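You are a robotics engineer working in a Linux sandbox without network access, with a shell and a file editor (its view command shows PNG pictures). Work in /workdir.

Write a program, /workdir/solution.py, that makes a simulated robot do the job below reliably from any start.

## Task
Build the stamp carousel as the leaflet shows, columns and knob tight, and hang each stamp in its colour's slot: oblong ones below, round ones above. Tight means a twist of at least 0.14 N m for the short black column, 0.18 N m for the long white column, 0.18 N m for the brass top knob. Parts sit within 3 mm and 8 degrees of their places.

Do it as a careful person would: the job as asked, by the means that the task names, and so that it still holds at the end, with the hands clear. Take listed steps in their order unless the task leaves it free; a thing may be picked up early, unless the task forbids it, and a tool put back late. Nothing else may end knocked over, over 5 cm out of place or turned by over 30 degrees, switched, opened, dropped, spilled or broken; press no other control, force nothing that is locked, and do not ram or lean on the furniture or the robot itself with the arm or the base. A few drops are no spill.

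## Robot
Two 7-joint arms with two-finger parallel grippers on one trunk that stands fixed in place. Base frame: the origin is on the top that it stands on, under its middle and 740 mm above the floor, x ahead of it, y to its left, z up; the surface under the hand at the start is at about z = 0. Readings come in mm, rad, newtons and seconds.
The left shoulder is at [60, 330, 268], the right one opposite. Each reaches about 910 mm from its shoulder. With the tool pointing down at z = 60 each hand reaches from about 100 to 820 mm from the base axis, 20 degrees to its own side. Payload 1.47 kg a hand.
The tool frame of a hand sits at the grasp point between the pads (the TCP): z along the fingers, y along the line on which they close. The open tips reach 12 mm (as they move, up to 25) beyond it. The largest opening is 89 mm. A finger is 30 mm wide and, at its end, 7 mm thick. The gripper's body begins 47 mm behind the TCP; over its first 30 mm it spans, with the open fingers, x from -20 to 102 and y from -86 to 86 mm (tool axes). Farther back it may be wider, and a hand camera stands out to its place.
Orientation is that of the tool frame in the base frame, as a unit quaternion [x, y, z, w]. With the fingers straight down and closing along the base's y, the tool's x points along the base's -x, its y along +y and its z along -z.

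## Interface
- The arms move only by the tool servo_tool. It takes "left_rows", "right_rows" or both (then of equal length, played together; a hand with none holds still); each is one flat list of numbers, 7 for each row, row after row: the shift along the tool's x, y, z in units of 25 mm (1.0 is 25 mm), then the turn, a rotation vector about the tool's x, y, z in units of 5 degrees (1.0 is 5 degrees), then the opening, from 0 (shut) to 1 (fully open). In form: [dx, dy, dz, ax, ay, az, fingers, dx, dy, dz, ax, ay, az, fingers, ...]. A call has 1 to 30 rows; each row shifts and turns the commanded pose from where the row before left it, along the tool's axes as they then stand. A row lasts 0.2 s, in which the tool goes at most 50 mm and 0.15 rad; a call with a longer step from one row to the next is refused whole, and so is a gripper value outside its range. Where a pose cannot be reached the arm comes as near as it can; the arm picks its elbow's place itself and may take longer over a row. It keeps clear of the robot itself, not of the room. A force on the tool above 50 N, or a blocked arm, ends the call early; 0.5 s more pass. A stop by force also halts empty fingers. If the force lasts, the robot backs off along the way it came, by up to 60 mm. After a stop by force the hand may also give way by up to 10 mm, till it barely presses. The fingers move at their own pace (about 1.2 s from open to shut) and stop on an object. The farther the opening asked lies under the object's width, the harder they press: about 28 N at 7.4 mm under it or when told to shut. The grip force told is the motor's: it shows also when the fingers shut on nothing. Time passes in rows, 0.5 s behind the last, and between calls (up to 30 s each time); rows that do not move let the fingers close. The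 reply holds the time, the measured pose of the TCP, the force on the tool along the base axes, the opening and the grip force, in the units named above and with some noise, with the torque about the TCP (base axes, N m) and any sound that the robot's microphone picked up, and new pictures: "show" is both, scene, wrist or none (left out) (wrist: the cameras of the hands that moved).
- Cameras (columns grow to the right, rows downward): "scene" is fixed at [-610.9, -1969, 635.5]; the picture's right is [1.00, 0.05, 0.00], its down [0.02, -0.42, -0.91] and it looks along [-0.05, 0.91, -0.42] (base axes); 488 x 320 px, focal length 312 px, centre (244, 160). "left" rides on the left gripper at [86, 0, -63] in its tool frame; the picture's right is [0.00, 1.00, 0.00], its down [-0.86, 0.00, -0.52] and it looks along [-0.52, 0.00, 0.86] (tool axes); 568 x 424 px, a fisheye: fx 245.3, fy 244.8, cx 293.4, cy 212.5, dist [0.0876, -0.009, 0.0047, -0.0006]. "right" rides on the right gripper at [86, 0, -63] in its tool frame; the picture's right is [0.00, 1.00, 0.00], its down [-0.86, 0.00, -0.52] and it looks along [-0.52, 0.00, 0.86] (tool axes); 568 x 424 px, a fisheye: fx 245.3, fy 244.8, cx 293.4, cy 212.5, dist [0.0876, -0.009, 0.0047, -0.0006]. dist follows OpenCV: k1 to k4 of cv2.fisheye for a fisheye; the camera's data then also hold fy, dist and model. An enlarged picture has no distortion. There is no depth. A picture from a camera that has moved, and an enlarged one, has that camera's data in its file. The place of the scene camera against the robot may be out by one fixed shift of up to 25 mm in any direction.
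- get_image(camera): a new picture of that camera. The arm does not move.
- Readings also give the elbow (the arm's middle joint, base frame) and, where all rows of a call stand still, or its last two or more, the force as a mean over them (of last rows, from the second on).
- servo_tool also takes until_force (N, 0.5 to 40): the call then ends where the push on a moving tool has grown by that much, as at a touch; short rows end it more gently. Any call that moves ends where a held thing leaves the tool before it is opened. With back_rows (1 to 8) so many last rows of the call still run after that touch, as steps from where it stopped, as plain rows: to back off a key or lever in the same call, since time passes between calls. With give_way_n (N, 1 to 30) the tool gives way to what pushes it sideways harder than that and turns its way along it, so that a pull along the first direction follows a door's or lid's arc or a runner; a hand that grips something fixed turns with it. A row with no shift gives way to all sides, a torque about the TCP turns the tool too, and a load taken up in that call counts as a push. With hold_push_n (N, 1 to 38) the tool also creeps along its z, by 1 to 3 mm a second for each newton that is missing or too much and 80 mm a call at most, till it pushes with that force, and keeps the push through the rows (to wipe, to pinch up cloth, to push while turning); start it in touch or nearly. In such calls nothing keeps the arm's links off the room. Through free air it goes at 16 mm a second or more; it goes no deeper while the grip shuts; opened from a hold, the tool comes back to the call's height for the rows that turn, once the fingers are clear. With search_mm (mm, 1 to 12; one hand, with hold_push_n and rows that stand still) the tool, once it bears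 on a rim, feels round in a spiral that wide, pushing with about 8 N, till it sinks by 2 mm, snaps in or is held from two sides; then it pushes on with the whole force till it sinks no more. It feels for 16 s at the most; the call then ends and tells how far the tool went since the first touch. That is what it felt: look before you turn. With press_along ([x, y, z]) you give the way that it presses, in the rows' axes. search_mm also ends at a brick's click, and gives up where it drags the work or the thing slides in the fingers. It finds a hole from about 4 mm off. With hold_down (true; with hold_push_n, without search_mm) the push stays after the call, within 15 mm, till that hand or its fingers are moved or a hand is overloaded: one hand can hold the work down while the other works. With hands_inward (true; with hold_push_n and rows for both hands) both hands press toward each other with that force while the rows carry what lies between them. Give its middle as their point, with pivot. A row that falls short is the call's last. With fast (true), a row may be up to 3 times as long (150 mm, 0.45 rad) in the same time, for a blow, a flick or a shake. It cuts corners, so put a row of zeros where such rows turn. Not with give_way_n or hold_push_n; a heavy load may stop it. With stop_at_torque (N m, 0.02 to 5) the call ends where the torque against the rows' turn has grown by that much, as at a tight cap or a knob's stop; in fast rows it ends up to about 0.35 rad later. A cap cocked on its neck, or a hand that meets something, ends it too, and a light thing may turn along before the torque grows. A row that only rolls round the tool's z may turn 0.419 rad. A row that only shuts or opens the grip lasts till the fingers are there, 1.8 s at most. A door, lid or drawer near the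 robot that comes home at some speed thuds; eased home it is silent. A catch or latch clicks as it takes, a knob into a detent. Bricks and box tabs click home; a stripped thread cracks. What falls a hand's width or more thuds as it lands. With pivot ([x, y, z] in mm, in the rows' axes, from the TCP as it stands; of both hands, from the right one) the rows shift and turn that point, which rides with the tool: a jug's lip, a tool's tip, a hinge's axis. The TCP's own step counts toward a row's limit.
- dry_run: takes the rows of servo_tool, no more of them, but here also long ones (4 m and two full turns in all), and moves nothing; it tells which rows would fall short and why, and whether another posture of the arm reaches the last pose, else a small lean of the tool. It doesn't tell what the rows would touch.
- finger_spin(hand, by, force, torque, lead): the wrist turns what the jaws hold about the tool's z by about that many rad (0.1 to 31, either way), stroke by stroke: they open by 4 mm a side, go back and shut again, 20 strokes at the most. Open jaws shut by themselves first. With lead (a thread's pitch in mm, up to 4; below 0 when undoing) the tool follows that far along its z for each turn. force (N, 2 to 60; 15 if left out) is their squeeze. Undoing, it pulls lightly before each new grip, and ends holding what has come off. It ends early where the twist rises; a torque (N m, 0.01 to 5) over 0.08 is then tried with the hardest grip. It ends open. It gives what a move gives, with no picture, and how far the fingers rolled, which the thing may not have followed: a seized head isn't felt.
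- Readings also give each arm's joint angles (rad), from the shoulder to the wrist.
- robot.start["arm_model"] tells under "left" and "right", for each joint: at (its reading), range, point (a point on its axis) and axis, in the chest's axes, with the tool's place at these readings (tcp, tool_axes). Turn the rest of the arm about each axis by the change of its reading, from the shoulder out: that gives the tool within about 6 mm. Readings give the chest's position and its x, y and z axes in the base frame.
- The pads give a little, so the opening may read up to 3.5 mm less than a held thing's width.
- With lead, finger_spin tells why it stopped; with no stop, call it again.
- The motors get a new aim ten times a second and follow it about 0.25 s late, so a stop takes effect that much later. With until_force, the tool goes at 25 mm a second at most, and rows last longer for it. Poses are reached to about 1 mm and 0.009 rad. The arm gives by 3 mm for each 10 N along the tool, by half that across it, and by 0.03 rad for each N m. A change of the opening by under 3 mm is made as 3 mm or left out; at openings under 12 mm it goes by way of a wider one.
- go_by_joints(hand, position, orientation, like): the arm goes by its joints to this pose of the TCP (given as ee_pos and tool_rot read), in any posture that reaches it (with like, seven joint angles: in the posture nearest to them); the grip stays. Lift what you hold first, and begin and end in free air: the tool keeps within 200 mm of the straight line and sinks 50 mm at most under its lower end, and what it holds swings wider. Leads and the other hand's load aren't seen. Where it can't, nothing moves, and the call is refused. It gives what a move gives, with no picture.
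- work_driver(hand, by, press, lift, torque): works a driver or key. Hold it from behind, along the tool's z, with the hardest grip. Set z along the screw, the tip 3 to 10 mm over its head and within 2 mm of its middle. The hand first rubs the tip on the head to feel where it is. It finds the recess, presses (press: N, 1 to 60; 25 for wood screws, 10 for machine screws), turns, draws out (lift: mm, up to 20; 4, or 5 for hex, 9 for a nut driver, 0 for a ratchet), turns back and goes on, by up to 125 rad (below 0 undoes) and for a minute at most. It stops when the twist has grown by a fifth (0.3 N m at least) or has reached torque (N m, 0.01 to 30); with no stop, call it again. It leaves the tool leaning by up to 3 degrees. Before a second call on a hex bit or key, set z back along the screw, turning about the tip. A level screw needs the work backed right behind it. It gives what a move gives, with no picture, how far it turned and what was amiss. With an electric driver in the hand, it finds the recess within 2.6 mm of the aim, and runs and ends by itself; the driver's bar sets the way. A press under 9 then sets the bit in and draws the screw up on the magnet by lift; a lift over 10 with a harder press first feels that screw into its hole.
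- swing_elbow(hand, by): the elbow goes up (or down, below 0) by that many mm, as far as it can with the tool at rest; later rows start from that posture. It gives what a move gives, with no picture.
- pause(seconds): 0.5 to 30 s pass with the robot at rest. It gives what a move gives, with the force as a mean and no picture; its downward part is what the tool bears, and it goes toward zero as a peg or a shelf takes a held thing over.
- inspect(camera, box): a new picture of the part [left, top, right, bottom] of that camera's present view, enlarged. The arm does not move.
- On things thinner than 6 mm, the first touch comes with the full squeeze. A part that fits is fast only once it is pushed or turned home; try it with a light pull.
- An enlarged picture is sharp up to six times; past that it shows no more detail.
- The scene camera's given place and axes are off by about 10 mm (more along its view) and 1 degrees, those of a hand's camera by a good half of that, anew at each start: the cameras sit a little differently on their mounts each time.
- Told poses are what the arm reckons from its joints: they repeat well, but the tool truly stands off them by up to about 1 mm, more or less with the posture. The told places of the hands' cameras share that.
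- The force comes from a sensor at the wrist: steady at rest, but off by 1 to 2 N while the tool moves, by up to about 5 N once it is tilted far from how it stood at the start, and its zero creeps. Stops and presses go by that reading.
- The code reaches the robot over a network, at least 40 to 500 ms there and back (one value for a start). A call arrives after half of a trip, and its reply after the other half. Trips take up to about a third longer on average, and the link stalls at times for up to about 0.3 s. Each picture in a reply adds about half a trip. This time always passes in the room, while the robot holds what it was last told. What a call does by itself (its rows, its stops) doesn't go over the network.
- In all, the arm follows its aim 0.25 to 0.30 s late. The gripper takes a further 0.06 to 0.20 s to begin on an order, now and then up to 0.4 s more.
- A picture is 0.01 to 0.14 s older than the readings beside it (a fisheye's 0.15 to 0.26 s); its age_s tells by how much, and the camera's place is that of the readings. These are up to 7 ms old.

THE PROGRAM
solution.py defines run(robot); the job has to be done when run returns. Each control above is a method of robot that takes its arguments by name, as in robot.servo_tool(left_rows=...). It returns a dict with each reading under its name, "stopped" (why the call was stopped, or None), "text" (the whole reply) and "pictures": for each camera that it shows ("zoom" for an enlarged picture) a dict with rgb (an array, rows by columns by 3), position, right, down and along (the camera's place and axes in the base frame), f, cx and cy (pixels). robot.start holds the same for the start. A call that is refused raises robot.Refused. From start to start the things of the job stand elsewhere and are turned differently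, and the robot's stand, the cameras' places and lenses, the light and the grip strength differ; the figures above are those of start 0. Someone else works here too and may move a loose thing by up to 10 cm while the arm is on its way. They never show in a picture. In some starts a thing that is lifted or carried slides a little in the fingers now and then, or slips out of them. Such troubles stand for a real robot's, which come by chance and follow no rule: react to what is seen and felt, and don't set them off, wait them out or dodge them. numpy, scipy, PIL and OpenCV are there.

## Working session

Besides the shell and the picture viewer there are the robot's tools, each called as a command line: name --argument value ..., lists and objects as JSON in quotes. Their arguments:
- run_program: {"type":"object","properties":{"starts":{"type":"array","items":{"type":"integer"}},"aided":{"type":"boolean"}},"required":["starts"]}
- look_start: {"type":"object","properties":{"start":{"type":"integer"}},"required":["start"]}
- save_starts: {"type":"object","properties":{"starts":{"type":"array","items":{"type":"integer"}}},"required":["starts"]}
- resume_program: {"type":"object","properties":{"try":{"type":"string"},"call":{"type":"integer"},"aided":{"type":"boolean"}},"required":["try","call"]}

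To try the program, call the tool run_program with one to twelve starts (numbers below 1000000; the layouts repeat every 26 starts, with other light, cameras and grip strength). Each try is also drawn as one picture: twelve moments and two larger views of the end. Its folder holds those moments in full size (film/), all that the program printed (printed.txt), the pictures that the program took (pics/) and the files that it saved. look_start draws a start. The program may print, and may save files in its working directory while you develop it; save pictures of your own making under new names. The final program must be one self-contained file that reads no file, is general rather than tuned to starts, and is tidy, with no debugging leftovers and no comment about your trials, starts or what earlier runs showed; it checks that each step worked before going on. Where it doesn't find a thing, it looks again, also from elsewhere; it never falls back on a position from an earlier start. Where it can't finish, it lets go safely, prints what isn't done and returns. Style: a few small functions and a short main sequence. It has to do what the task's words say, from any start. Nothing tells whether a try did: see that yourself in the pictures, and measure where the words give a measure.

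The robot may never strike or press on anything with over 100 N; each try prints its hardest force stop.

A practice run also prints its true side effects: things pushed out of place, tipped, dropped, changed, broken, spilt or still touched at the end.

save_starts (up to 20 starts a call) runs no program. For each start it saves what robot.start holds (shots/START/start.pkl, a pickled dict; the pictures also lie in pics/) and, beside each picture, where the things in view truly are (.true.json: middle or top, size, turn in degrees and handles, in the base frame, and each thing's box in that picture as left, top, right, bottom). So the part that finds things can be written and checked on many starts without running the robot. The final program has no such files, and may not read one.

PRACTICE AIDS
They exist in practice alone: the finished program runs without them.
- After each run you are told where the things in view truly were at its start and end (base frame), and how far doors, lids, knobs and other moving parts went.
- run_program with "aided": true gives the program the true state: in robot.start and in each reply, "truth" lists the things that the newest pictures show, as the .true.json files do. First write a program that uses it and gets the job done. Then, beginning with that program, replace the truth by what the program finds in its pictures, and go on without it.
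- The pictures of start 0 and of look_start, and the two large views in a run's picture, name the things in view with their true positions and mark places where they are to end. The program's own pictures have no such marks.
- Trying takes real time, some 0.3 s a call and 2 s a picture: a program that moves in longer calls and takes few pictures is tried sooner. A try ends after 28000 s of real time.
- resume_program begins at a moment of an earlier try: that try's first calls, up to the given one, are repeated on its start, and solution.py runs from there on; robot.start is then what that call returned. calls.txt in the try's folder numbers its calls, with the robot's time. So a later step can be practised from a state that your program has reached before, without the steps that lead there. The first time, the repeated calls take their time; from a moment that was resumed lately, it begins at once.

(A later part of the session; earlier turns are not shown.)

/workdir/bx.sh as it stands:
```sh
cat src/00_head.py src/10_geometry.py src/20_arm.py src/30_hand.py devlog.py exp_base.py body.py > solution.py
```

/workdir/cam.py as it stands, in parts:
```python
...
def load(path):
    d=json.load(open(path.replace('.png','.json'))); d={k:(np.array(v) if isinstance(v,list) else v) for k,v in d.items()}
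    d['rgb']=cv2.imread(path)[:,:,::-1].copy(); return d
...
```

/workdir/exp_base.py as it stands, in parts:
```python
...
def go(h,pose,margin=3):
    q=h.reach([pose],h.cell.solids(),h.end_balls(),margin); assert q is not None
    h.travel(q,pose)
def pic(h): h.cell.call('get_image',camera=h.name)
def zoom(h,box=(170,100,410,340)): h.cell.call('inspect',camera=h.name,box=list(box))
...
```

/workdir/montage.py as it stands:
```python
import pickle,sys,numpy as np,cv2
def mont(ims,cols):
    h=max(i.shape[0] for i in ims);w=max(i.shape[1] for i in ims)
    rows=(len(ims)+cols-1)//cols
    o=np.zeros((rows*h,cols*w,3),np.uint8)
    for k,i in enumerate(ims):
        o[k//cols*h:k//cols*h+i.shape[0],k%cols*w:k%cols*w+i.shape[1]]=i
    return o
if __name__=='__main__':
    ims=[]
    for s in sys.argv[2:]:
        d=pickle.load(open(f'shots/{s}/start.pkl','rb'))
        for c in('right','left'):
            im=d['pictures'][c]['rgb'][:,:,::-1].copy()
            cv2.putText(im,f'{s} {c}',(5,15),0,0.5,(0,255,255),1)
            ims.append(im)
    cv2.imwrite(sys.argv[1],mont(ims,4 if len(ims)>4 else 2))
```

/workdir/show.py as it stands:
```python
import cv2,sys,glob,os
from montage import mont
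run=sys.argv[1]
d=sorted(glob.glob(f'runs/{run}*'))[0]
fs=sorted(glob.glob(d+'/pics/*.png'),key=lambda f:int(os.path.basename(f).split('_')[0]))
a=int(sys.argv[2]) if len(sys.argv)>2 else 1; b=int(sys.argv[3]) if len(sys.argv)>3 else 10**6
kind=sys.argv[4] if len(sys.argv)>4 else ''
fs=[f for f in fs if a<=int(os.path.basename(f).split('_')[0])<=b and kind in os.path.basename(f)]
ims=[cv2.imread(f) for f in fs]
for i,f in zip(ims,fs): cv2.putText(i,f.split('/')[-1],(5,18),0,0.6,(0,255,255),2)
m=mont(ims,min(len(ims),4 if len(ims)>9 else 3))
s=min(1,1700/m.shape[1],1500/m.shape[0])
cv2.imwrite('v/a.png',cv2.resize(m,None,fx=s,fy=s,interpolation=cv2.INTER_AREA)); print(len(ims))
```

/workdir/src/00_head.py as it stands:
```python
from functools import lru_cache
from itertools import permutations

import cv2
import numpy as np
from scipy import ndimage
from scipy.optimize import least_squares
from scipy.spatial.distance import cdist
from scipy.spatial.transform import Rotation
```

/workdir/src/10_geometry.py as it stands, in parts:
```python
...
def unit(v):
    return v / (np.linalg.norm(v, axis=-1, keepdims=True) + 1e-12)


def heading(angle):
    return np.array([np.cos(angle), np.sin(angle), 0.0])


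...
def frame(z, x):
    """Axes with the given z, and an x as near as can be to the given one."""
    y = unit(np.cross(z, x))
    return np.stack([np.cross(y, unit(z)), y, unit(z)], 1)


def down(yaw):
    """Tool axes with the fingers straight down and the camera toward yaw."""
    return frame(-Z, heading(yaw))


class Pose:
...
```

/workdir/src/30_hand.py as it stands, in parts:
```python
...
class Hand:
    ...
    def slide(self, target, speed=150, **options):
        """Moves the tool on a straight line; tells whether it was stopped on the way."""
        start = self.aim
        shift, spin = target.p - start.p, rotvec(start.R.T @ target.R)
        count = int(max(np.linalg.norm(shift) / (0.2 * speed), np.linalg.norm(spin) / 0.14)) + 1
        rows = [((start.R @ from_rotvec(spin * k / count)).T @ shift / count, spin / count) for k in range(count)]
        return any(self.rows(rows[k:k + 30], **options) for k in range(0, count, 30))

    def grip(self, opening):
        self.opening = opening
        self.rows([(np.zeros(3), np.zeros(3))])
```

View /workdir/runs/015_start1/film.png

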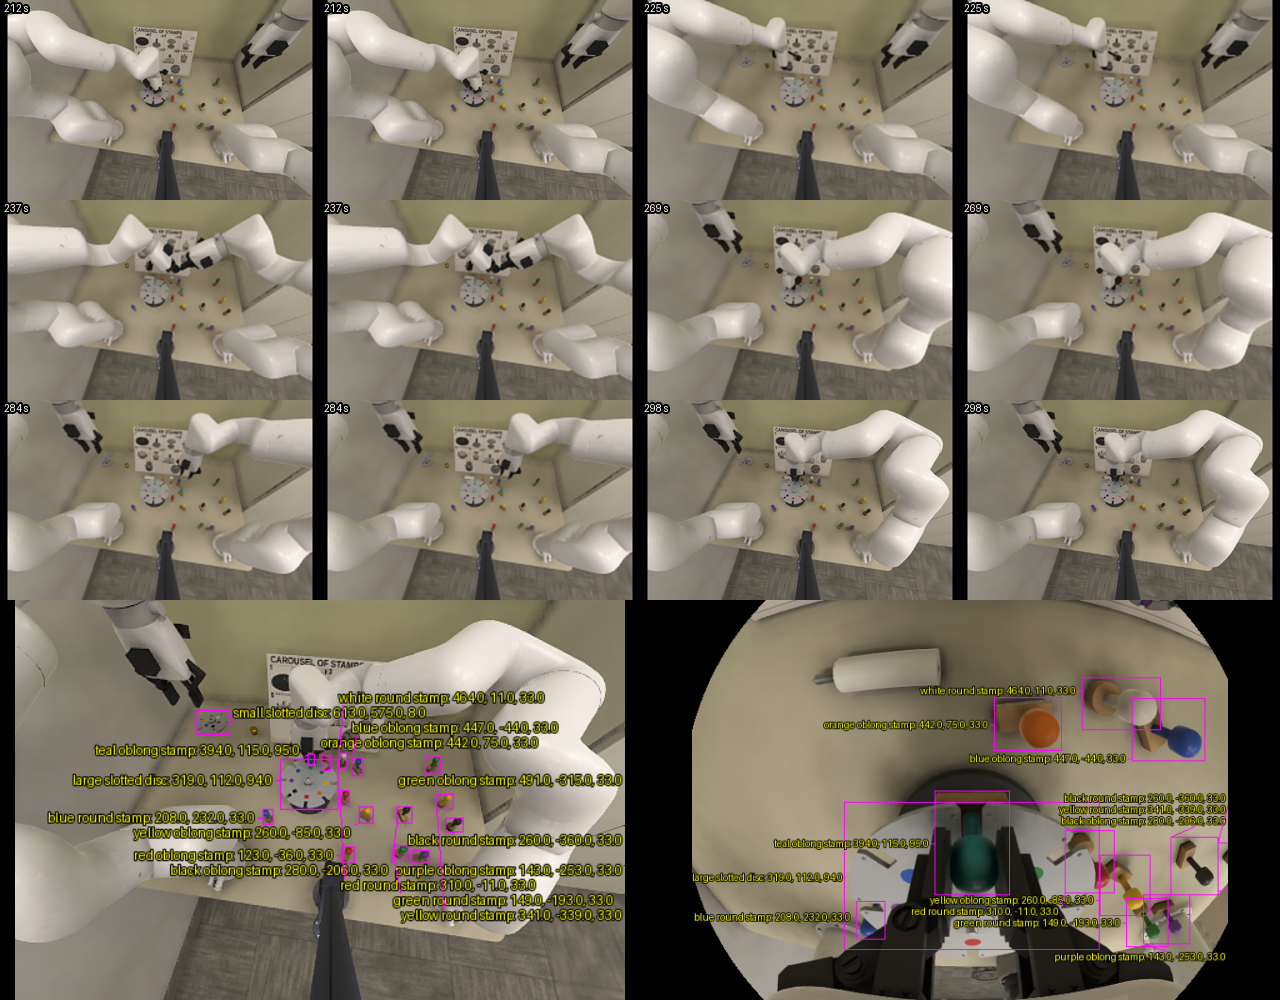

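```bash
cd /workdir && cat > body.py <<'E'
def body(c,L,R):
    z=np.zeros(3); c.top=100; h=R; a=np.radians(2); lift=12
    h.slide(h.aim-6*heading(a),speed=10,until_force=3)
    h.slide(h.aim+1.0*heading(a))
    h.slide(h.aim+(-lift-4)*Z,speed=15,until_force=2); pic(h); zoom(h,(170,160,410,400))
    h.grip(36); pic(h); h.slide(h.aim+60*Z); pic(h); zoom(h); h.slide(h.aim+60*Z)
    go(R,Pose([330,-300,380],down(0)))
    L.grip(60)
    go(L,Pose([571,378,130],down(np.radians(90)))); pic(L); zoom(L,(220,130,370,280))
    go(L,Pose([571,378,75],down(np.radians(90)))); pic(L); zoom(L,(220,150,370,300))
    go(L,Pose([571,438,65],down(np.radians(90)))); pic(L); zoom(L,(220,220,370,370))
    go(L,Pose([540,378,60],frame(unit(np.array([.6,0,-1])),-X))); pic(L); zoom(L,(220,130,370,280))
    go(L,Pose([571,378,75],down(np.radians(90))))
    L.grip(0); L.slide(L.aim-60*Z,speed=15,until_force=2)
    L.slide(L.aim+20*Z); L.grip(50); L.slide(Pose([571,378,34],L.aim.R),until_force=4); L.grip(0); L.slide(L.aim+100*Z); pic(L); zoom(L,(220,200,370,350))
    go(L,Pose([330,30,300],frame(unit(np.array([0,-1,-.2])),Z)))
    go(R,Pose([330,-60,290],frame(unit(np.array([0,1,-1.])),X))); pic(R); zoom(R)
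E
sh bx.sh
```

```text
(no output)
```

resume_program --try "015_start1" --call 159

```text
start 1: the program crashed; ended at 341 s after 39 calls; force stops 0; side effects: car knob is still touched; picture: runs/016_start1/film.png
truly, at the start (base frame, mm): large slotted disc middle [295.0, 473.0, 8.0], turned -118.0 degrees; red oblong stamp middle [123.0, -36.0, 33.0], turned -24.0 degrees; orange oblong stamp middle [442.0, 75.0, 33.0], turned 100.0 degrees; yellow oblong stamp middle [260.0, -85.0, 33.0], turned -120.0 degrees; green oblong stamp middle [491.0, -315.0, 33.0], turned 133.0 degrees; teal oblong stamp middle [370.0, -65.0, 33.0], turned -118.0 degrees; blue oblong stamp middle [447.0, -44.0, 33.0], turned 38.0 degrees; purple oblong stamp middle [143.0, -253.0, 33.0], turned -85.0 degrees; black oblong stamp middle [280.0, -206.0, 33.0], turned 23.0 degrees; small slotted disc middle [613.0, 575.0, 8.0], turned -93.0 degrees; red round stamp middle [310.0, -11.0, 33.0], turned 13.0 degrees; white round stamp middle [464.0, 11.0, 33.0], turned 73.0 degrees; green round stamp middle [149.0, -193.0, 33.0], turned -128.0 degrees; yellow round stamp middle [341.0, -339.0, 33.0], turned 155.0 degrees; blue round stamp middle [208.0, 232.0, 33.0], turned -107.0 degrees; black round stamp middle [260.0, -360.0, 33.0], turned 3.0 degrees
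truly, at the end (base frame, mm): large slotted disc middle [318.0, 112.0, 94.0], turned -178.0 degrees; red oblong stamp middle [123.0, -36.0, 33.0], turned -24.0 degrees; orange oblong stamp middle [442.0, 75.0, 33.0], turned 100.0 degrees; yellow oblong stamp middle [260.0, -85.0, 33.0], turned -120.0 degrees; green oblong stamp middle [491.0, -315.0, 33.0], turned 133.0 degrees; teal oblong stamp middle [393.0, 114.0, 79.0], turned -88.0 degrees; blue oblong stamp middle [447.0, -44.0, 33.0], turned 38.0 degrees; purple oblong stamp middle [143.0, -253.0, 33.0], turned -85.0 degrees; black oblong stamp middle [280.0, -206.0, 33.0], turned 23.0 degrees; small slotted disc middle [613.0, 575.0, 8.0], turned -93.0 degrees; red round stamp middle [310.0, -11.0, 33.0], turned 13.0 degrees; white round stamp middle [464.0, 11.0, 33.0], turned 73.0 degrees; green round stamp middle [149.0, -193.0, 33.0], turned -128.0 degrees; yellow round stamp middle [341.0, -339.0, 33.0], turned 155.0 degrees; blue round stamp middle [208.0, 232.0, 33.0], turned -107.0 degrees; black round stamp middle [260.0, -360.0, 33.0], turned 3.0 degrees
Traceback (most recent call last):
  File "solution.py", line 414, in run
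    c=Cell(robot); body(c,*c.hands)
                   ~~~~^^^^^^^^^^^^
  File "solution.py", line 431, in body
    go(L,Pose([330,30,300],frame(unit(np.array([0,-1,-.2])),Z)))
    ~~^^^^^^^^^^^^^^^^^^^^^^^^^^^^^^^^^^^^^^^^^^^^^^^^^^^^^^^^^^
  File "solution.py", line 408, in go
    h.travel(q,pose)
    ~~~~~~~~^^^^^^^^
  File "solution.py", line 319, in travel
    reply = self.cell.call('go_by_joints', hand=self.name, position=target.p.tolist(), like=q.tolist(),
  File "solution.py", line 398, in call
    r=getattr(s.robot,name)(**k)
  File "solution.py", line 369, in f
    try: r=getattr(s.r,name)(**k)
           ~~~~~~~~~~~~~~~~~^^^^^
Refused: it found no way there; nothing moved
```

```bash
cd /workdir && cut -c1-300 runs/016_start1/log.txt | grep -v -E 'get_image|inspect'; python3 show.py 016
```

```text
1 299.1 servo_tool R {until_force: 3,n: 3,d: [-6.0,0.0,-0.0],o: 0} p[391.4,113.7,130.2] F[1.2,-0.2,-0.4] T[-0.01,0.02,0.01] w21.9 g27.6 stopped in row 3 (right hand): the force on the tool changed by as much as was asked; the commanded pose now lies on the row's line, as far along as the tool got
2 299.9 servo_tool R {n: 1,d: [1.0,-0.0,0.0],o: 0} p[392.1,114.4,129.9] F[0.3,0.0,-0.4] T[0.0,0.04,0.01] w21.9 g27.6
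3 301.7 servo_tool R {until_force: 2,n: 6,d: [-0.0,-0.0,16.0],o: 0} p[392.5,114.2,113.9] F[0.5,0.0,0.6] T[0.02,0.05,0.01] w21.9 g27.8
6 303.3 servo_tool R {n: 1,d: [0.0,0.0,0.0],o: 36} p[392.5,114.1,114.0] F[0.4,-0.2,0.4] T[-0.01,0.06,0.02] w35.7 g0.1
8 304.6 servo_tool R {n: 3,d: [0.1,0.1,-60.0],o: 36} p[391.8,113.9,174.1] F[0.2,0.1,-0.3] T[-0.02,0.03,0.01] w35.7 g0.0
11 306.0 servo_tool R {n: 3,d: [0.1,0.1,-60.0],o: 36} p[392.0,114.0,234.2] F[0.2,-0.1,-0.2] T[0.02,0.03,0.0] w35.7 g0.1
12 308.8 go_by_joints R {position: [330.0,-300.0,380.0]} p[330.8,-299.8,379.7] F[0.4,-0.1,-0.3] T[0.01,0.06,0.01] w35.7 g0.1 dq0.00 j[0.11,-0.67,0.0,2.19,0.0,1.62,0.11]
13 310.0 servo_tool L {n: 1,d: [0.0,0.0,0.0],o: 60} p[329.9,379.9,380.0] F[-0.1,-0.1,-0.1] T[0.01,-0.02,0.0] w59.7 g0.1
14 312.7 go_by_joints L {position: [571.0,378.0,130.0]} p[570.8,378.4,130.0] F[0.0,0.0,0.1] T[-0.01,-0.01,0.0] w59.7 g0.2 dq0.01 j[-0.1,0.26,0.01,2.02,-0.0,0.87,1.48]
17 313.9 go_by_joints L {position: [571.0,378.0,75.0]} p[571.1,378.4,74.6] F[0.1,-0.4,0.0] T[0.06,0.01,0.0] w59.7 g0.0 dq0.00 j[-0.1,0.35,0.0,2.06,0.0,0.73,1.48]
20 315.1 go_by_joints L {position: [571.0,438.0,65.0]} p[571.2,438.7,64.8] F[0.0,-0.1,0.0] T[0.03,-0.01,-0.01] w59.7 g0.1 dq0.03 j[-0.18,0.4,-0.03,2.02,0.02,0.72,1.35]
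23 318.5 go_by_joints L {position: [559.2,449.0,127.6]} p[559.1,448.9,127.0] F[0.3,-0.5,0.2] T[0.07,0.04,0.02] w59.7 g0.0 dq0.04 j[-0.24,0.13,0.02,2.31,-0.23,0.43,-0.76]
24 321.7 go_by_joints L {position: [540.0,378.0,60.0]} p[540.2,377.2,59.9] F[-0.2,-0.4,0.5] T[0.04,0.01,0.03] w59.7 g0.0 dq0.01 j[-0.23,0.25,-0.0,2.59,-0.48,-0.26,-2.87]
27 325.2 go_by_joints L {position: [529.7,429.7,221.7]} p[529.8,430.3,222.0] F[0.4,-0.7,0.2] T[0.1,0.05,0.04] w59.7 g0.0 dq0.02 j[-0.15,-0.15,-0.02,2.33,-0.24,0.67,-0.7]
28 328.4 go_by_joints L {position: [571.0,378.0,75.0]} p[570.9,377.8,75.3] F[-0.1,-0.1,-0.2] T[0.01,-0.03,0.0] w59.7 g0.0 dq0.02 j[-0.08,0.35,-0.02,2.05,0.01,0.74,1.47]
29 330.0 servo_tool L {n: 1,d: [0.0,0.0,0.0],o: 0} p[570.7,377.8,75.3] F[-0.2,0.0,-0.2] T[0.01,-0.04,0.0] w0.0 g21.4
30 332.4 servo_tool L {until_force: 2,n: 21,d: [0.0,0.0,60.0],o: 0} p[571.6,378.3,54.6] F[0.2,0.0,0.1] T[0.0,0.02,0.0] w0.0 g20.5 stopped in row 9 (left hand): the force on the tool changed by as much as was asked; the commanded pose now lies on the row's line, as far along as the tool got
31 333.3 servo_tool L {n: 1,d: [-0.0,-0.0,-20.0],o: 0} p[570.2,378.1,74.4] F[-0.3,0.0,-0.4] T[0.0,-0.06,-0.01] w0.0 g20.6
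32 334.9 servo_tool L {n: 1,d: [0.0,0.0,0.0],o: 50} p[570.6,378.2,74.8] F[-0.3,-0.2,-0.4] T[0.02,-0.06,0.0] w49.5 g0.1
33 337.1 servo_tool L {until_force: 4,n: 2,d: [-0.2,-0.5,40.6],o: 50} p[570.4,378.3,33.6] F[-0.1,-0.3,-0.1] T[0.04,-0.02,0.01] w49.5 g0.2
34 338.6 servo_tool L {n: 1,d: [0.0,0.0,0.0],o: 0} p[570.8,378.3,34.0] F[1.0,-0.3,0.7] T[0.07,-0.07,0.0] w31.5 g28.1
35 340.0 servo_tool L {n: 4,d: [-0.1,-0.1,-100.0],o: 0} p[570.2,377.9,134.3] F[0.1,-0.1,-1.8] T[0.02,0.0,0.0] w31.5 g27.8
38 341.3 go_by_joints L {position: [539.4,373.9,219.1]} p[538.9,374.4,219.8] F[0.0,-0.2,-1.8] T[0.03,0.0,0.0] w31.5 g28.0 dq0.01 j[-0.06,0.05,-0.04,2.01,0.01,1.09,1.47]
REFUSED go_by_joints ['left'] {'position': [330.0, 30.0, 300.0]} [0.31, -0.5, 0.0, 2.75, 1.61, 1.21, -2.23] it found no way there; nothing moved
# real time 31
16
```

View /workdir/v/a.png

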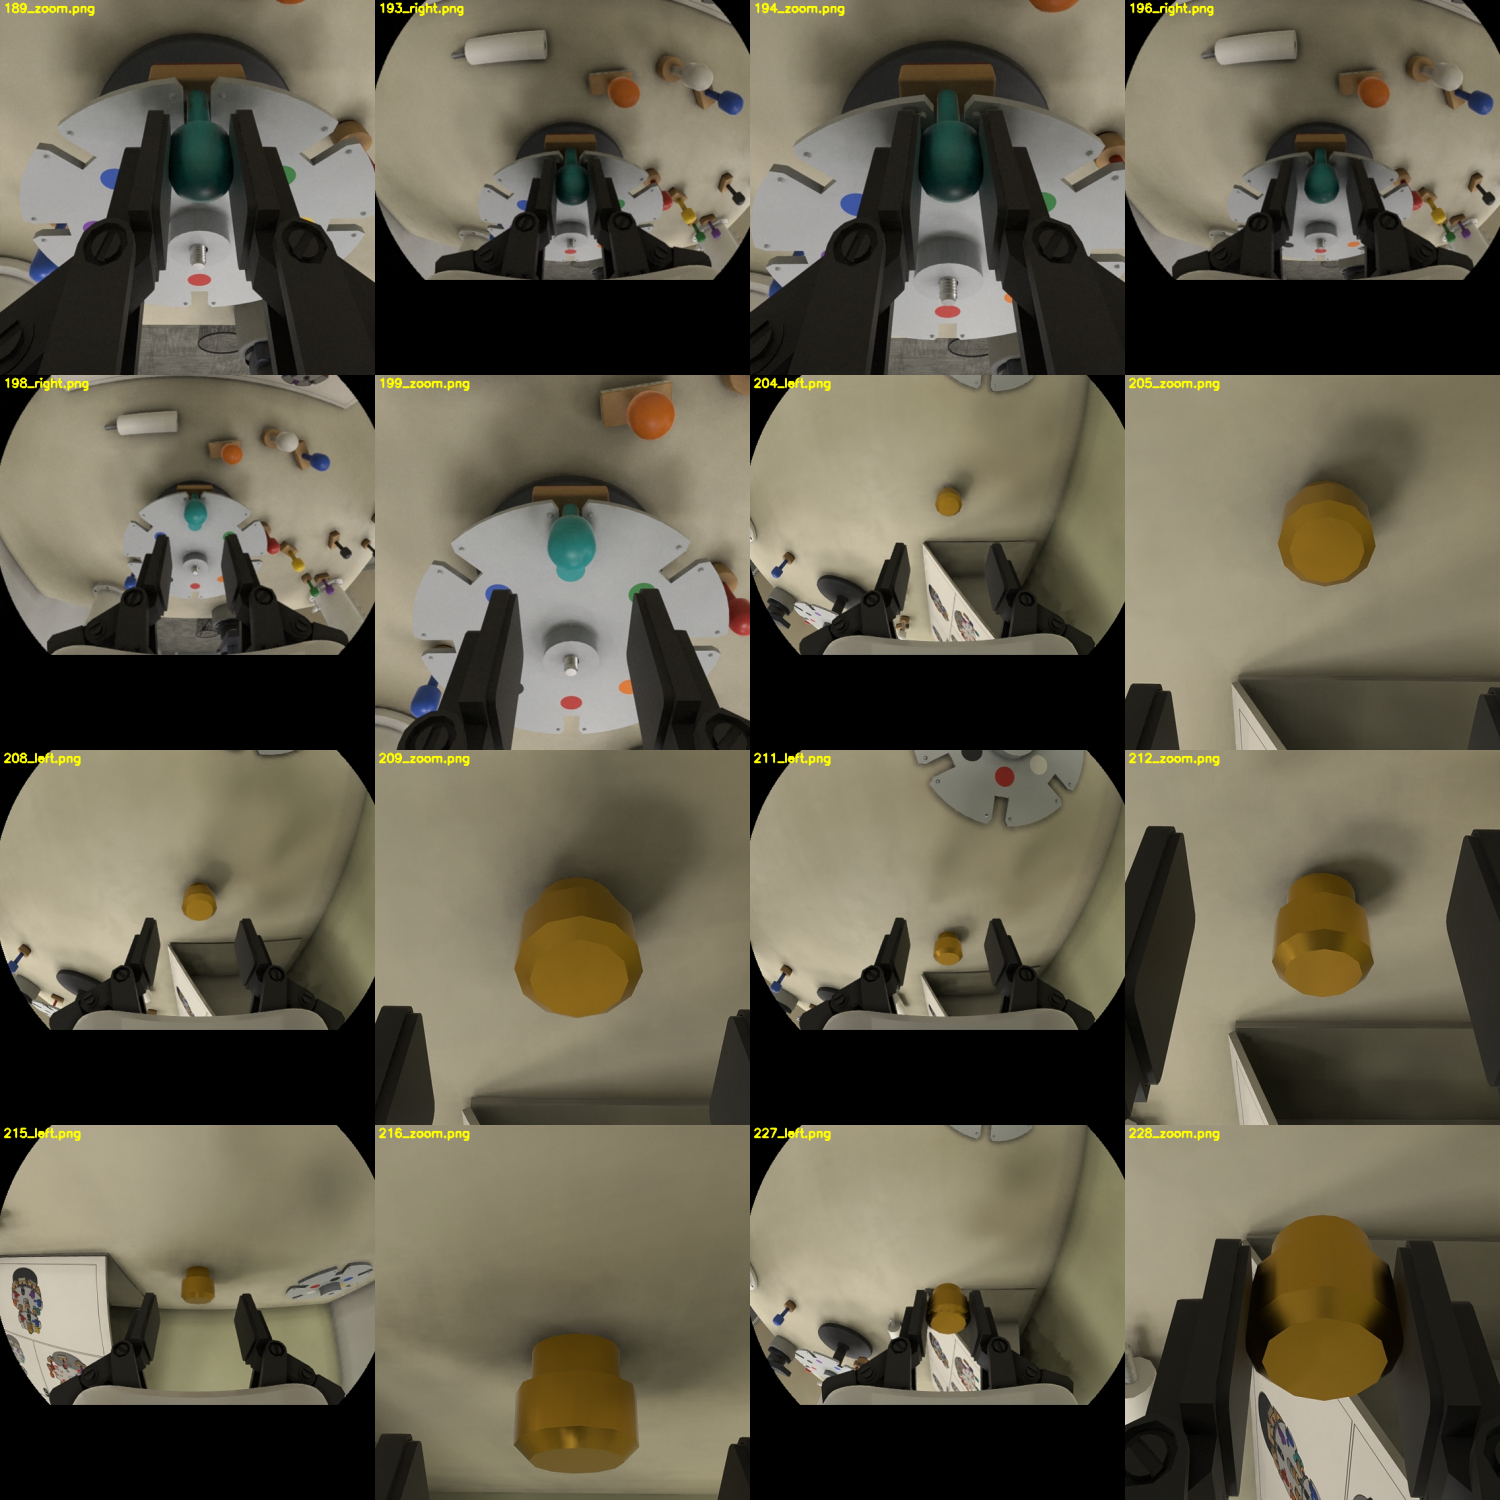

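```bash
cd /workdir && cat room0.py; python3 - <<'E'
import pickle,numpy as np
from scipy.spatial.transform import Rotation as R
for s in range(26):
    d=pickle.load(open(f'shots/{s}/start.pkl','rb'))
    o=f'{s:2d}'
    for h in('left','right'):
        M=R.from_quat(d[h+'_tool_rot']).as_matrix()
        o+=f" | {np.round(d[h+'_ee_pos']).astype(int).tolist()} yaw{np.degrees(np.arctan2(M[1,0],M[0,0])):.0f} z{M[2,2]:.1f} q{np.round(d[h+'_joint angles'],1).tolist()}"
    print(o.replace(', ',','))
E
```

```text
from vis0 import *
from scipy.ndimage import gaussian_filter1d, uniform_filter1d
from montage import mont
import warnings; warnings.simplefilter('ignore')
S=4.
xs=np.arange(-120,860,S); ys=np.arange(-800,860,S)
G=np.stack(np.meshgrid(xs,ys,indexing='ij'),-1)
def plan(v,z=0):
    P=np.dstack([G,np.full(G.shape[:2],z)]).reshape(-1,3); uv=v.project(P).reshape(*G.shape).astype(np.float32)
    im=cv2.remap(v.rgb,uv[...,0],uv[...,1],cv2.INTER_LINEAR)
    ok=(uv[...,0]>3)&(uv[...,0]<564)&(uv[...,1]>3)&(uv[...,1]<380)&(np.hypot(uv[...,0]-293,uv[...,1]-212)<275)
    ok&=~((uv[...,1]>255)&(im.max(2)<60))
    im[~ok]=np.nan; return im
ims=[]
for s in range(26):
    d=pickle.load(open(f'shots/{s}/start.pkl','rb'))
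    vs=[View(d['pictures'][h]) for h in('left','right')]
    pl=np.array([plan(v) for v in vs]); L=np.log(pl.mean(3)+5)
    def crease(axis,sel,lo,hi):
        k=5; r=np.minimum(np.roll(L,k,axis),np.roll(L,-k,axis))-L
        r=r[:,sel] if axis==2 else r[:,:,sel].transpose(0,2,1)
        prof=np.nanmean(np.clip(r,-.05,.15),axis=(0,1))*np.minimum(1,np.isfinite(r).sum((0,1))/30); c=ys if axis==2 else xs
        prof=np.where((c>lo)&(c<hi),np.nan_to_num(prof),0); return int(c[prof.argmax()]),round(float(prof.max()),2)
    back=crease(1,slice(None),500,860)
    sel=(xs>back[0]-300)&(xs<back[0]-20)
    left=crease(2,sel,420,860); right=crease(2,sel,-800,-350)
    # base
    dark=np.nanmax(np.array([np.where(np.isfinite(l),l<np.nanmedian(l)-.45,np.nan) for l in L]),0)
    k=np.hypot(*np.mgrid[-25:26,-25:26])*S; K=(k<70)/(k<70).sum()-((k>82)&(k<98))/((k>82)&(k<98)).sum()
    sc=cv2.filter2D(np.nan_to_num(dark-.5),-1,K); i=np.unravel_index(sc.argmax(),sc.shape); base=G[i]
    W=L+np.log(pl[...,2]/pl[...,0])*2
    e=np.nanmean(np.clip(np.roll(W,-2,1)-np.roll(W,2,1),-.1,.3),0); e=uniform_filter1d(np.nan_to_num(e),105,axis=1); e[(xs<300)|(xs>back[0]-60)]=0
    j=np.unravel_index(e.argmax(),e.shape); leaf=G[j]
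    print(s,'base',base,round(sc.max(),2),'back',back,'left',left,'right',right,'leaf',leaf,round(e.max(),2),'| rel',back[0]-base[0],left[0]-base[1],right[0]-base[1],leaf-base,'w',left[0]-right[0],back[0]-leaf[0])
 0 | [379,376,290] yaw-180 z-1.0 q[-0.8,-0.6,0.5,2.3,0.3,1.4,2.7] | [390,39,322] yaw180 z-1.0 q[0.8,0.1,0.1,1.7,-0.0,1.4,-2.3]
 1 | [395,242,334] yaw180 z-1.0 q[0.6,-0.5,-0.3,2.2,-0.1,1.4,-2.8] | [484,-128,280] yaw180 z-1.0 q[0.4,-0.0,0.1,1.9,0.0,1.2,-2.7]
 2 | [417,202,293] yaw180 z-1.0 q[0.7,-0.4,-0.3,2.2,-0.1,1.3,-2.7] | [444,-132,243] yaw180 z-1.0 q[0.8,-0.1,-0.3,2.1,-0.1,1.1,-2.6]
 3 | [349,177,334] yaw180 z-1.0 q[1.1,-0.6,-0.4,2.2,-0.2,1.5,-2.4] | [450,-106,281] yaw-180 z-1.0 q[0.5,-0.1,-0.0,2.0,-0.0,1.2,-2.6]
 4 | [479,299,262] yaw180 z-1.0 q[1.3,-0.5,-1.1,2.1,-0.4,1.3,-2.7] | [434,-161,283] yaw180 z-1.0 q[1.4,-0.4,-0.9,2.1,-0.3,1.3,-2.5]
 5 | [434,468,303] yaw180 z-1.0 q[-0.7,-0.3,0.3,2.1,0.1,1.3,2.7] | [390,-34,277] yaw180 z-1.0 q[0.7,-0.1,0.1,2.0,0.0,1.2,-2.4]
 6 | [388,58,285] yaw-180 z-1.0 q[0.6,-0.2,0.1,2.1,0.0,1.2,-2.5] | [426,-322,276] yaw180 z-1.0 q[-1.0,-0.6,0.8,2.3,0.5,1.4,2.7]
 7 | [378,103,306] yaw180 z-1.0 q[0.8,-0.3,-0.1,2.1,-0.0,1.3,-2.5] | [412,-340,304] yaw180 z-1.0 q[-0.9,-0.6,0.7,2.2,0.4,1.4,2.8]
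 8 | [389,42,296] yaw180 z-1.0 q[0.6,-0.1,0.1,2.0,0.0,1.3,-2.4] | [373,-275,321] yaw180 z-1.0 q[1.2,-0.8,-0.7,2.2,-0.5,1.6,-2.4]
 9 | [386,397,334] yaw180 z-1.0 q[-1.0,-0.6,0.6,2.2,0.3,1.5,2.6] | [458,-68,259] yaw180 z-1.0 q[0.5,0.0,0.1,2.0,0.0,1.2,-2.6]
10 | [432,309,274] yaw180 z-1.0 q[0.8,-0.5,-0.7,2.3,-0.3,1.3,-2.8] | [390,-36,327] yaw180 z-1.0 q[0.6,-0.1,0.1,1.9,0.0,1.4,-2.4]
11 | [420,484,305] yaw180 z-1.0 q[-0.5,-0.3,0.1,2.1,0.0,1.3,2.7] | [503,13,318] yaw180 z-1.0 q[0.4,0.3,0.3,1.4,-0.1,1.4,-2.4]
12 | [462,13,336] yaw180 z-1.0 q[0.5,0.1,0.2,1.6,-0.0,1.4,-2.5] | [227,-694,310] yaw180 z-1.0 q[-1.5,-0.3,0.3,2.1,0.1,1.3,1.9]
13 | [498,-9,321] yaw180 z-1.0 q[0.4,0.3,0.4,1.4,-0.1,1.4,-2.4] | [68,-730,276] yaw180 z-1.0 q[-1.5,-0.3,-0.1,2.2,-0.0,1.2,1.6]
14 | [430,170,262] yaw180 z-1.0 q[0.7,-0.2,-0.2,2.2,-0.1,1.2,-2.7] | [594,-286,238] yaw180 z-1.0 q[-1.0,0.7,1.4,1.7,-0.7,1.4,-2.6]
15 | [380,92,302] yaw180 z-1.0 q[0.8,-0.3,-0.1,2.1,-0.0,1.3,-2.5] | [416,-202,321] yaw180 z-1.0 q[1.4,-0.6,-0.8,2.1,-0.4,1.5,-2.4]
16 | [456,79,245] yaw180 z-1.0 q[0.5,-0.0,0.1,2.0,0.0,1.2,-2.6] | [497,-248,244] yaw180 z-1.0 q[1.4,-0.2,-1.1,2.1,-0.2,1.2,-2.8]
17 | [465,264,240] yaw180 z-1.0 q[1.5,-0.6,-1.1,2.2,-0.5,1.3,-2.5] | [450,-107,247] yaw180 z-1.0 q[0.4,-0.1,0.1,2.1,0.0,1.1,-2.6]
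18 | [403,376,282] yaw-180 z-1.0 q[-0.7,-0.5,0.4,2.3,0.2,1.3,2.8] | [462,-25,322] yaw180 z-1.0 q[0.5,0.1,0.2,1.7,-0.0,1.4,-2.5]
19 | [398,236,298] yaw180 z-1.0 q[0.6,-0.5,-0.3,2.3,-0.1,1.3,-2.7] | [440,-141,240] yaw-180 z-1.0 q[1.5,-0.3,-0.9,2.2,-0.2,1.1,-2.5]
20 | [421,192,297] yaw180 z-1.0 q[0.7,-0.3,-0.3,2.2,-0.1,1.3,-2.7] | [435,-157,288] yaw180 z-1.0 q[1.4,-0.4,-0.9,2.1,-0.3,1.3,-2.5]
21 | [433,312,284] yaw180 z-1.0 q[1.2,-0.7,-0.9,2.2,-0.5,1.4,-2.6] | [371,-123,318] yaw180 z-1.0 q[1.1,-0.4,-0.4,2.1,-0.2,1.4,-2.4]
22 | [433,165,285] yaw180 z-1.0 q[0.7,-0.2,-0.2,2.1,-0.1,1.3,-2.7] | [464,-260,254] yaw180 z-1.0 q[1.3,-0.4,-1.0,2.2,-0.4,1.2,-2.7]
23 | [454,93,271] yaw180 z-1.0 q[0.5,-0.1,0.0,2.0,0.0,1.2,-2.6] | [398,-237,310] yaw180 z-1.0 q[1.3,-0.7,-0.8,2.2,-0.5,1.5,-2.4]
24 | [462,4,276] yaw180 z-1.0 q[0.4,0.1,0.3,1.7,-0.0,1.3,-2.4] | [106,-728,314] yaw180 z-1.0 q[-1.4,-0.3,-0.0,2.1,-0.0,1.3,1.7]
25 | [427,404,314] yaw180 z-1.0 q[-0.6,-0.4,0.4,2.1,0.1,1.4,2.8] | [462,-2,344] yaw-180 z-1.0 q[0.5,0.1,0.2,1.5,-0.0,1.5,-2.4]
```

```bash
cd /workdir && python3 room0.py; python3 - <<'E'
import pickle,numpy as np,cv2
from montage import mont
ims=[]
for s in (0,5,12,13,14,24):
    d=pickle.load(open(f'shots/{s}/start.pkl','rb'))
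    for h in('left','right'):
        im=d['pictures'][h]['rgb'][:,:,::-1].copy(); cv2.putText(im,f'{s}{h[0]}',(5,25),0,.9,(0,255,255),2); ims.append(cv2.resize(im,None,fx=.75,fy=.75,interpolation=cv2.INTER_AREA))
cv2.imwrite('v/a.png',mont(ims,4))
E
```

```text
0 base [316. 164.] 0.94 back (752, 0.03) left (760, 0.13) right (-452, 0.13) leaf [524. 228.] 0.27 | rel 436.0 596.0 -616.0 [208.  64.] w 1212 228.0
1 base [324. 116.] 0.9 back (748, 0.03) left (696, 0.15) right (-484, 0.15) leaf [532.  92.] 0.3 | rel 424.0 580.0 -600.0 [208. -24.] w 1180 216.0
2 base [324. 108.] 0.78 back (528, 0.03) left (708, 0.15) right (-488, 0.15) leaf [ 340. -152.] 0.09 | rel 204.0 600.0 -596.0 [  16. -260.] w 1196 188.0
3 base [312. 116.] 0.91 back (744, 0.03) left (696, 0.15) right (-484, 0.15) leaf [532.  92.] 0.28 | rel 432.0 580.0 -600.0 [220. -24.] w 1180 212.0
4 base [320. 120.] 0.72 back (528, 0.04) left (700, 0.15) right (-476, 0.14) leaf [452. 192.] 0.13 | rel 208.0 580.0 -596.0 [132.  72.] w 1176 76.0
5 base [564. 312.] 0.53 back (592, 0.01) left (740, 0.15) right (-440, 0.15) leaf [380. 140.] 0.26 | rel 28.0 428.0 -752.0 [-184. -172.] w 1180 212.0
6 base [324.  16.] 0.91 back (532, 0.02) left (604, 0.13) right (-580, 0.11) leaf [ 320. -800.] 0.16 | rel 208.0 588.0 -596.0 [  -4. -816.] w 1184 212.0
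7 base [320.  24.] 0.96 back (532, 0.04) left (608, 0.15) right (-576, 0.12) leaf [ 324. -800.] 0.27 | rel 212.0 584.0 -600.0 [   4. -824.] w 1184 208.0
8 base [316.  12.] 0.97 back (752, 0.03) left (600, 0.15) right (-588, 0.15) leaf [536. -12.] 0.28 | rel 436.0 588.0 -600.0 [220. -24.] w 1188 216.0
9 base [320. 108.] 0.95 back (532, 0.03) left (700, 0.15) right (-492, 0.15) leaf [360.  12.] 0.08 | rel 212.0 592.0 -600.0 [ 40. -96.] w 1192 172.0
10 base [316. 104.] 0.84 back (752, 0.03) left (700, 0.15) right (-480, 0.15) leaf [540.  88.] 0.28 | rel 436.0 596.0 -584.0 [224. -16.] w 1180 212.0
11 base [284. 152.] 0.74 back (692, 0.02) left (748, 0.15) right (-420, 0.15) leaf [488. 172.] 0.22 | rel 408.0 596.0 -572.0 [204.  20.] w 1168 204.0
12 base [324.  16.] 0.6 back (528, 0.03) left (608, 0.07) right (-596, 0.03) leaf [ 416. -396.] 0.11 | rel 204.0 592.0 -612.0 [  92. -412.] w 1204 112.0
13 base [320. -84.] 0.75 back (524, 0.02) left (480, 0.11) right (-664, 0.05) leaf [ 452. -404.] 0.08 | rel 204.0 564.0 -580.0 [ 132. -320.] w 1144 72.0
14 base [320.   8.] 0.81 back (748, 0.05) left (600, 0.15) right (-592, 0.15) leaf [532.  -8.] 0.26 | rel 428.0 592.0 -600.0 [212. -16.] w 1192 216.0
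15 base [324.  12.] 1.0 back (528, 0.03) left (588, 0.15) right (-584, 0.12) leaf [ 332. -800.] 0.17 | rel 204.0 576.0 -596.0 [   8. -812.] w 1172 196.0
16 base [324.   4.] 0.72 back (524, 0.03) left (436, 0.02) right (-584, 0.15) leaf [ 312. -280.] 0.08 | rel 200.0 432.0 -588.0 [ -12. -284.] w 1020 212.0
17 base [328. 108.] 0.82 back (528, 0.02) left (684, 0.12) right (-488, 0.15) leaf [408. -92.] 0.11 | rel 200.0 576.0 -596.0 [  80. -200.] w 1172 120.0
18 base [316. 164.] 0.99 back (744, 0.02) left (756, 0.14) right (-420, 0.15) leaf [532. 144.] 0.3 | rel 428.0 592.0 -584.0 [216. -20.] w 1176 212.0
19 base [320.  72.] 0.99 back (528, 0.04) left (656, 0.15) right (-524, 0.13) leaf [392. 148.] 0.09 | rel 208.0 584.0 -596.0 [72. 76.] w 1180 136.0
20 base [328. 112.] 1.0 back (748, 0.02) left (696, 0.15) right (-472, 0.06) leaf [536.  96.] 0.29 | rel 420.0 584.0 -584.0 [208. -16.] w 1168 212.0
21 base [268. 156.] 0.93 back (696, 0.01) left (756, 0.15) right (-424, 0.13) leaf [488. 144.] 0.27 | rel 428.0 600.0 -580.0 [220. -12.] w 1180 208.0
22 base [276.  56.] 0.63 back (700, 0.01) left (648, 0.15) right (-536, 0.11) leaf [468. 100.] 0.27 | rel 424.0 592.0 -592.0 [192.  44.] w 1184 232.0
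23 base [320. 112.] 0.99 back (744, 0.04) left (704, 0.15) right (-480, 0.09) leaf [532.  96.] 0.28 | rel 424.0 592.0 -592.0 [212. -16.] w 1184 212.0
24 base [320. -96.] 0.64 back (744, 0.01) left (500, 0.15) right (-352, 0.02) leaf [ 528. -168.] 0.19 | rel 424.0 596.0 -256.0 [208. -72.] w 852 216.0
25 base [312. 116.] 0.8 back (744, 0.02) left (700, 0.06) right (-484, 0.15) leaf [516. 132.] 0.18 | rel 432.0 584.0 -600.0 [204.  16.] w 1184 228.0
```

View /workdir/v/a.png

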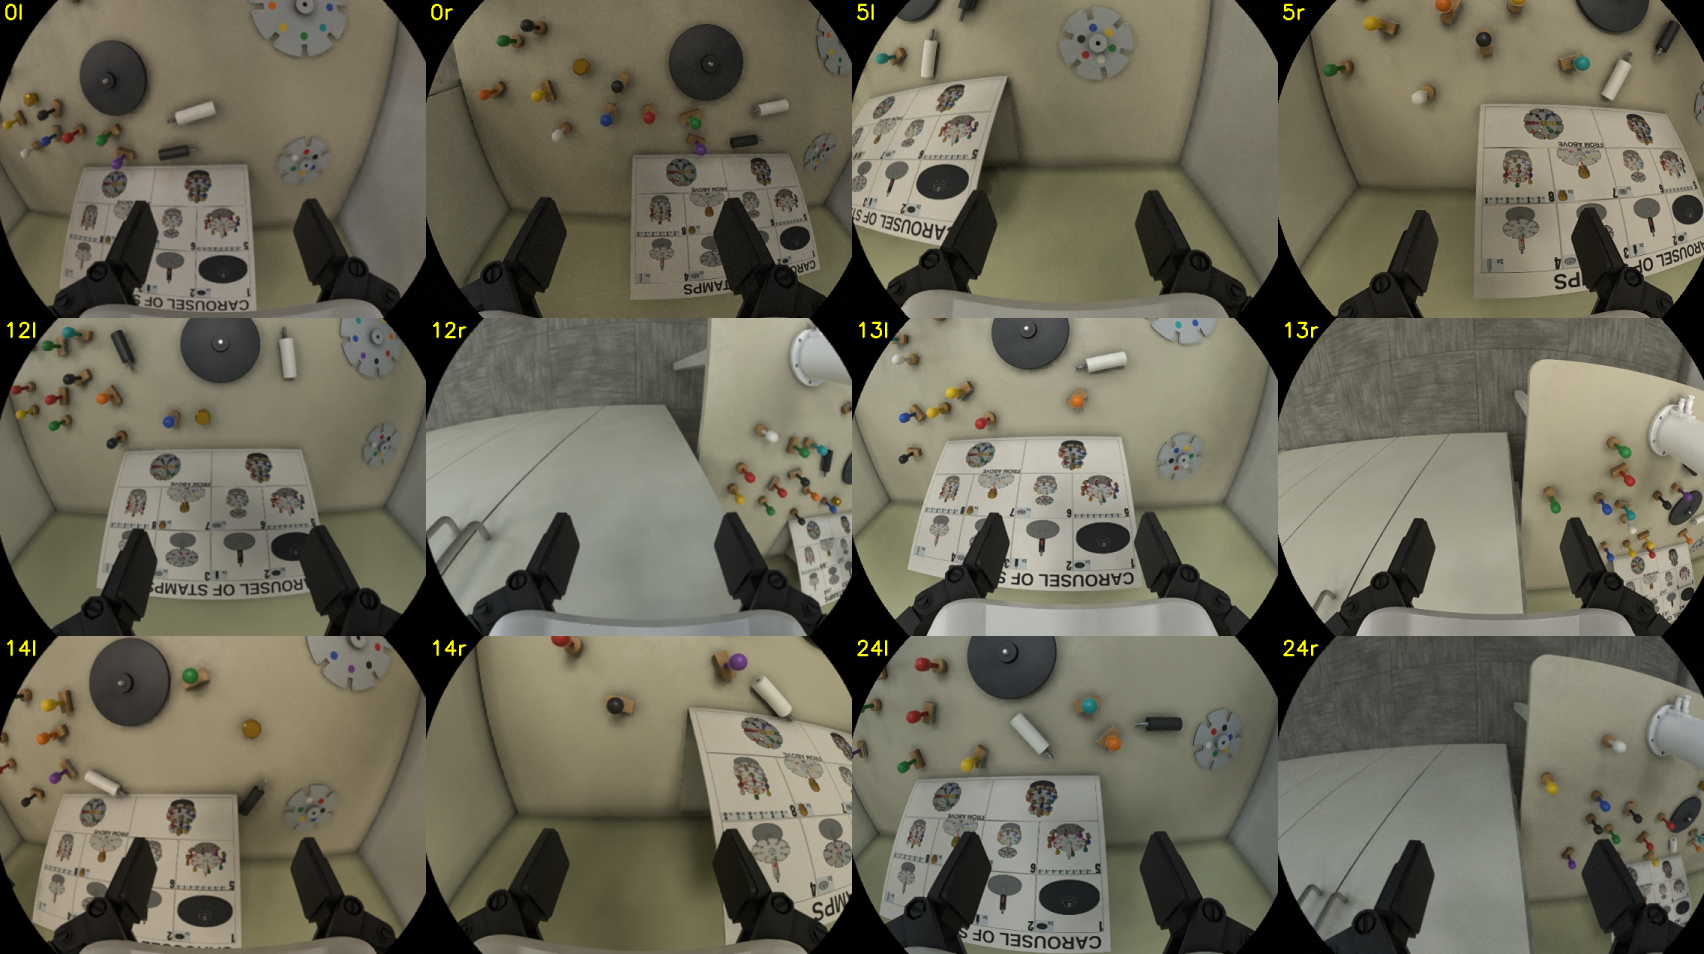

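```bash
cd /workdir && ls shots/0 shots/0/* | head -20; python3 - <<'E'
import json,glob
f=glob.glob('shots/0/**/*right*.true.json',recursive=True)[0]
d=json.load(open(f)); print(type(d)); print(json.dumps(d)[:900])
E
```

```text
shots/0/start.pkl

shots/0:
pics
start.pkl

shots/0/pics:
000_left.json
000_left.png
000_left.true.json
000_right.json
000_right.png
000_right.true.json
000_scene.json
000_scene.png
000_scene.true.json
<class 'dict'>
{"time_s": 0.0, "things": [{"name": "large slotted disc", "centre": [194.0, 517.0, 8.0], "size": [183.0, 183.0, 16.0], "yaw": -128.0, "tilt": 0, "foot_top_z": [0.0, 16.0], "box": [487, -31, 592, 116]}, {"name": "red oblong stamp", "centre": [79.0, 60.0, 33.0], "size": [42.0, 22.0, 65.0], "yaw": -107.0, "tilt": 0, "foot_top_z": [0.0, 65.0], "box": [289, -95, 327, -72]}, {"name": "orange oblong stamp", "centre": [349.0, -295.0, 33.0], "size": [42.0, 22.0, 65.0], "yaw": -59.0, "tilt": 0, "foot_top_z": [0.0, 65.0], "box": [68, 106, 109, 136]}, {"name": "yellow oblong stamp", "centre": [367.0, -161.0, 33.0], "size": [42.0, 22.0, 65.0], "yaw": 12.0, "tilt": 0, "foot_top_z": [0.0, 65.0], "box": [139, 106, 177, 139]}, {"name": "green oblong stamp", "centre": [427.0, 137.0, 33.0], "size": [42.0, 22.0, 65.0], "yaw": 111.0, "tilt": 0, "foot_top_z": [0.0, 65.0], "box": [338, 144, 368, 173]}, {"name"
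```

save_starts --starts '[26,27,28,29,30,31,32,33,34,35,36,37,38,39,40,41,42,43,44,45]'

```text
shots/26: start.pkl, pics/000_scene.true.json, pics/000_right.true.json, pics/000_left.true.json
shots/27: start.pkl, pics/000_scene.true.json, pics/000_right.true.json, pics/000_left.true.json
shots/28: start.pkl, pics/000_scene.true.json, pics/000_right.true.json, pics/000_left.true.json
shots/29: start.pkl, pics/000_scene.true.json, pics/000_right.true.json, pics/000_left.true.json
shots/30: start.pkl, pics/000_scene.true.json, pics/000_right.true.json, pics/000_left.true.json
shots/31: start.pkl, pics/000_scene.true.json, pics/000_right.true.json, pics/000_left.true.json
shots/32: start.pkl, pics/000_scene.true.json, pics/000_right.true.json, pics/000_left.true.json
shots/33: start.pkl, pics/000_scene.true.json, pics/000_right.true.json, pics/000_left.true.json
shots/34: start.pkl, pics/000_scene.true.json, pics/000_right.true.json, pics/000_left.true.json
shots/35: start.pkl, pics/000_scene.true.json, pics/000_right.true.json, pics/000_left.true.json
shots/36: start.pkl, pics/000_scene.true.json, pics/000_right.true.json, pics/000_left.true.json
shots/37: start.pkl, pics/000_scene.true.json, pics/000_right.true.json, pics/000_left.true.json
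shots/38: start.pkl, pics/000_scene.true.json, pics/000_right.true.json, pics/000_left.true.json
shots/39: start.pkl, pics/000_scene.true.json, pics/000_right.true.json, pics/000_left.true.json
shots/40: start.pkl, pics/000_scene.true.json, pics/000_right.true.json, pics/000_left.true.json
shots/41: start.pkl, pics/000_scene.true.json, pics/000_right.true.json, pics/000_left.true.json
shots/42: start.pkl, pics/000_scene.true.json, pics/000_right.true.json, pics/000_left.true.json
shots/43: start.pkl, pics/000_scene.true.json, pics/000_right.true.json, pics/000_left.true.json
shots/44: start.pkl, pics/000_scene.true.json, pics/000_right.true.json, pics/000_left.true.json
shots/45: start.pkl, pics/000_scene.true.json, pics/000_right.true.json, pics/000_left.true.json
```

save_starts --starts '[46,47,48,49,50,51,57,83,109,135,64,65,76,90,91,102,116,117,128,161]'

```text
shots/46: start.pkl, pics/000_scene.true.json, pics/000_right.true.json, pics/000_left.true.json
shots/47: start.pkl, pics/000_scene.true.json, pics/000_right.true.json, pics/000_left.true.json
shots/48: start.pkl, pics/000_scene.true.json, pics/000_right.true.json, pics/000_left.true.json
shots/49: start.pkl, pics/000_scene.true.json, pics/000_right.true.json, pics/000_left.true.json
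shots/50: start.pkl, pics/000_scene.true.json, pics/000_right.true.json, pics/000_left.true.json
shots/51: start.pkl, pics/000_scene.true.json, pics/000_right.true.json, pics/000_left.true.json
shots/57: start.pkl, pics/000_scene.true.json, pics/000_right.true.json, pics/000_left.true.json
shots/83: start.pkl, pics/000_scene.true.json, pics/000_right.true.json, pics/000_left.true.json
shots/109: start.pkl, pics/000_scene.true.json, pics/000_right.true.json, pics/000_left.true.json
shots/135: start.pkl, pics/000_scene.true.json, pics/000_right.true.json, pics/000_left.true.json
shots/64: start.pkl, pics/000_scene.true.json, pics/000_right.true.json, pics/000_left.true.json
shots/65: start.pkl, pics/000_scene.true.json, pics/000_right.true.json, pics/000_left.true.json
shots/76: start.pkl, pics/000_scene.true.json, pics/000_right.true.json, pics/000_left.true.json
shots/90: start.pkl, pics/000_scene.true.json, pics/000_right.true.json, pics/000_left.true.json
shots/91: start.pkl, pics/000_scene.true.json, pics/000_right.true.json, pics/000_left.true.json
shots/102: start.pkl, pics/000_scene.true.json, pics/000_right.true.json, pics/000_left.true.json
shots/116: start.pkl, pics/000_scene.true.json, pics/000_right.true.json, pics/000_left.true.json
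shots/117: start.pkl, pics/000_scene.true.json, pics/000_right.true.json, pics/000_left.true.json
shots/128: start.pkl, pics/000_scene.true.json, pics/000_right.true.json, pics/000_left.true.json
shots/161: start.pkl, pics/000_scene.true.json, pics/000_right.true.json, pics/000_left.true.json
```

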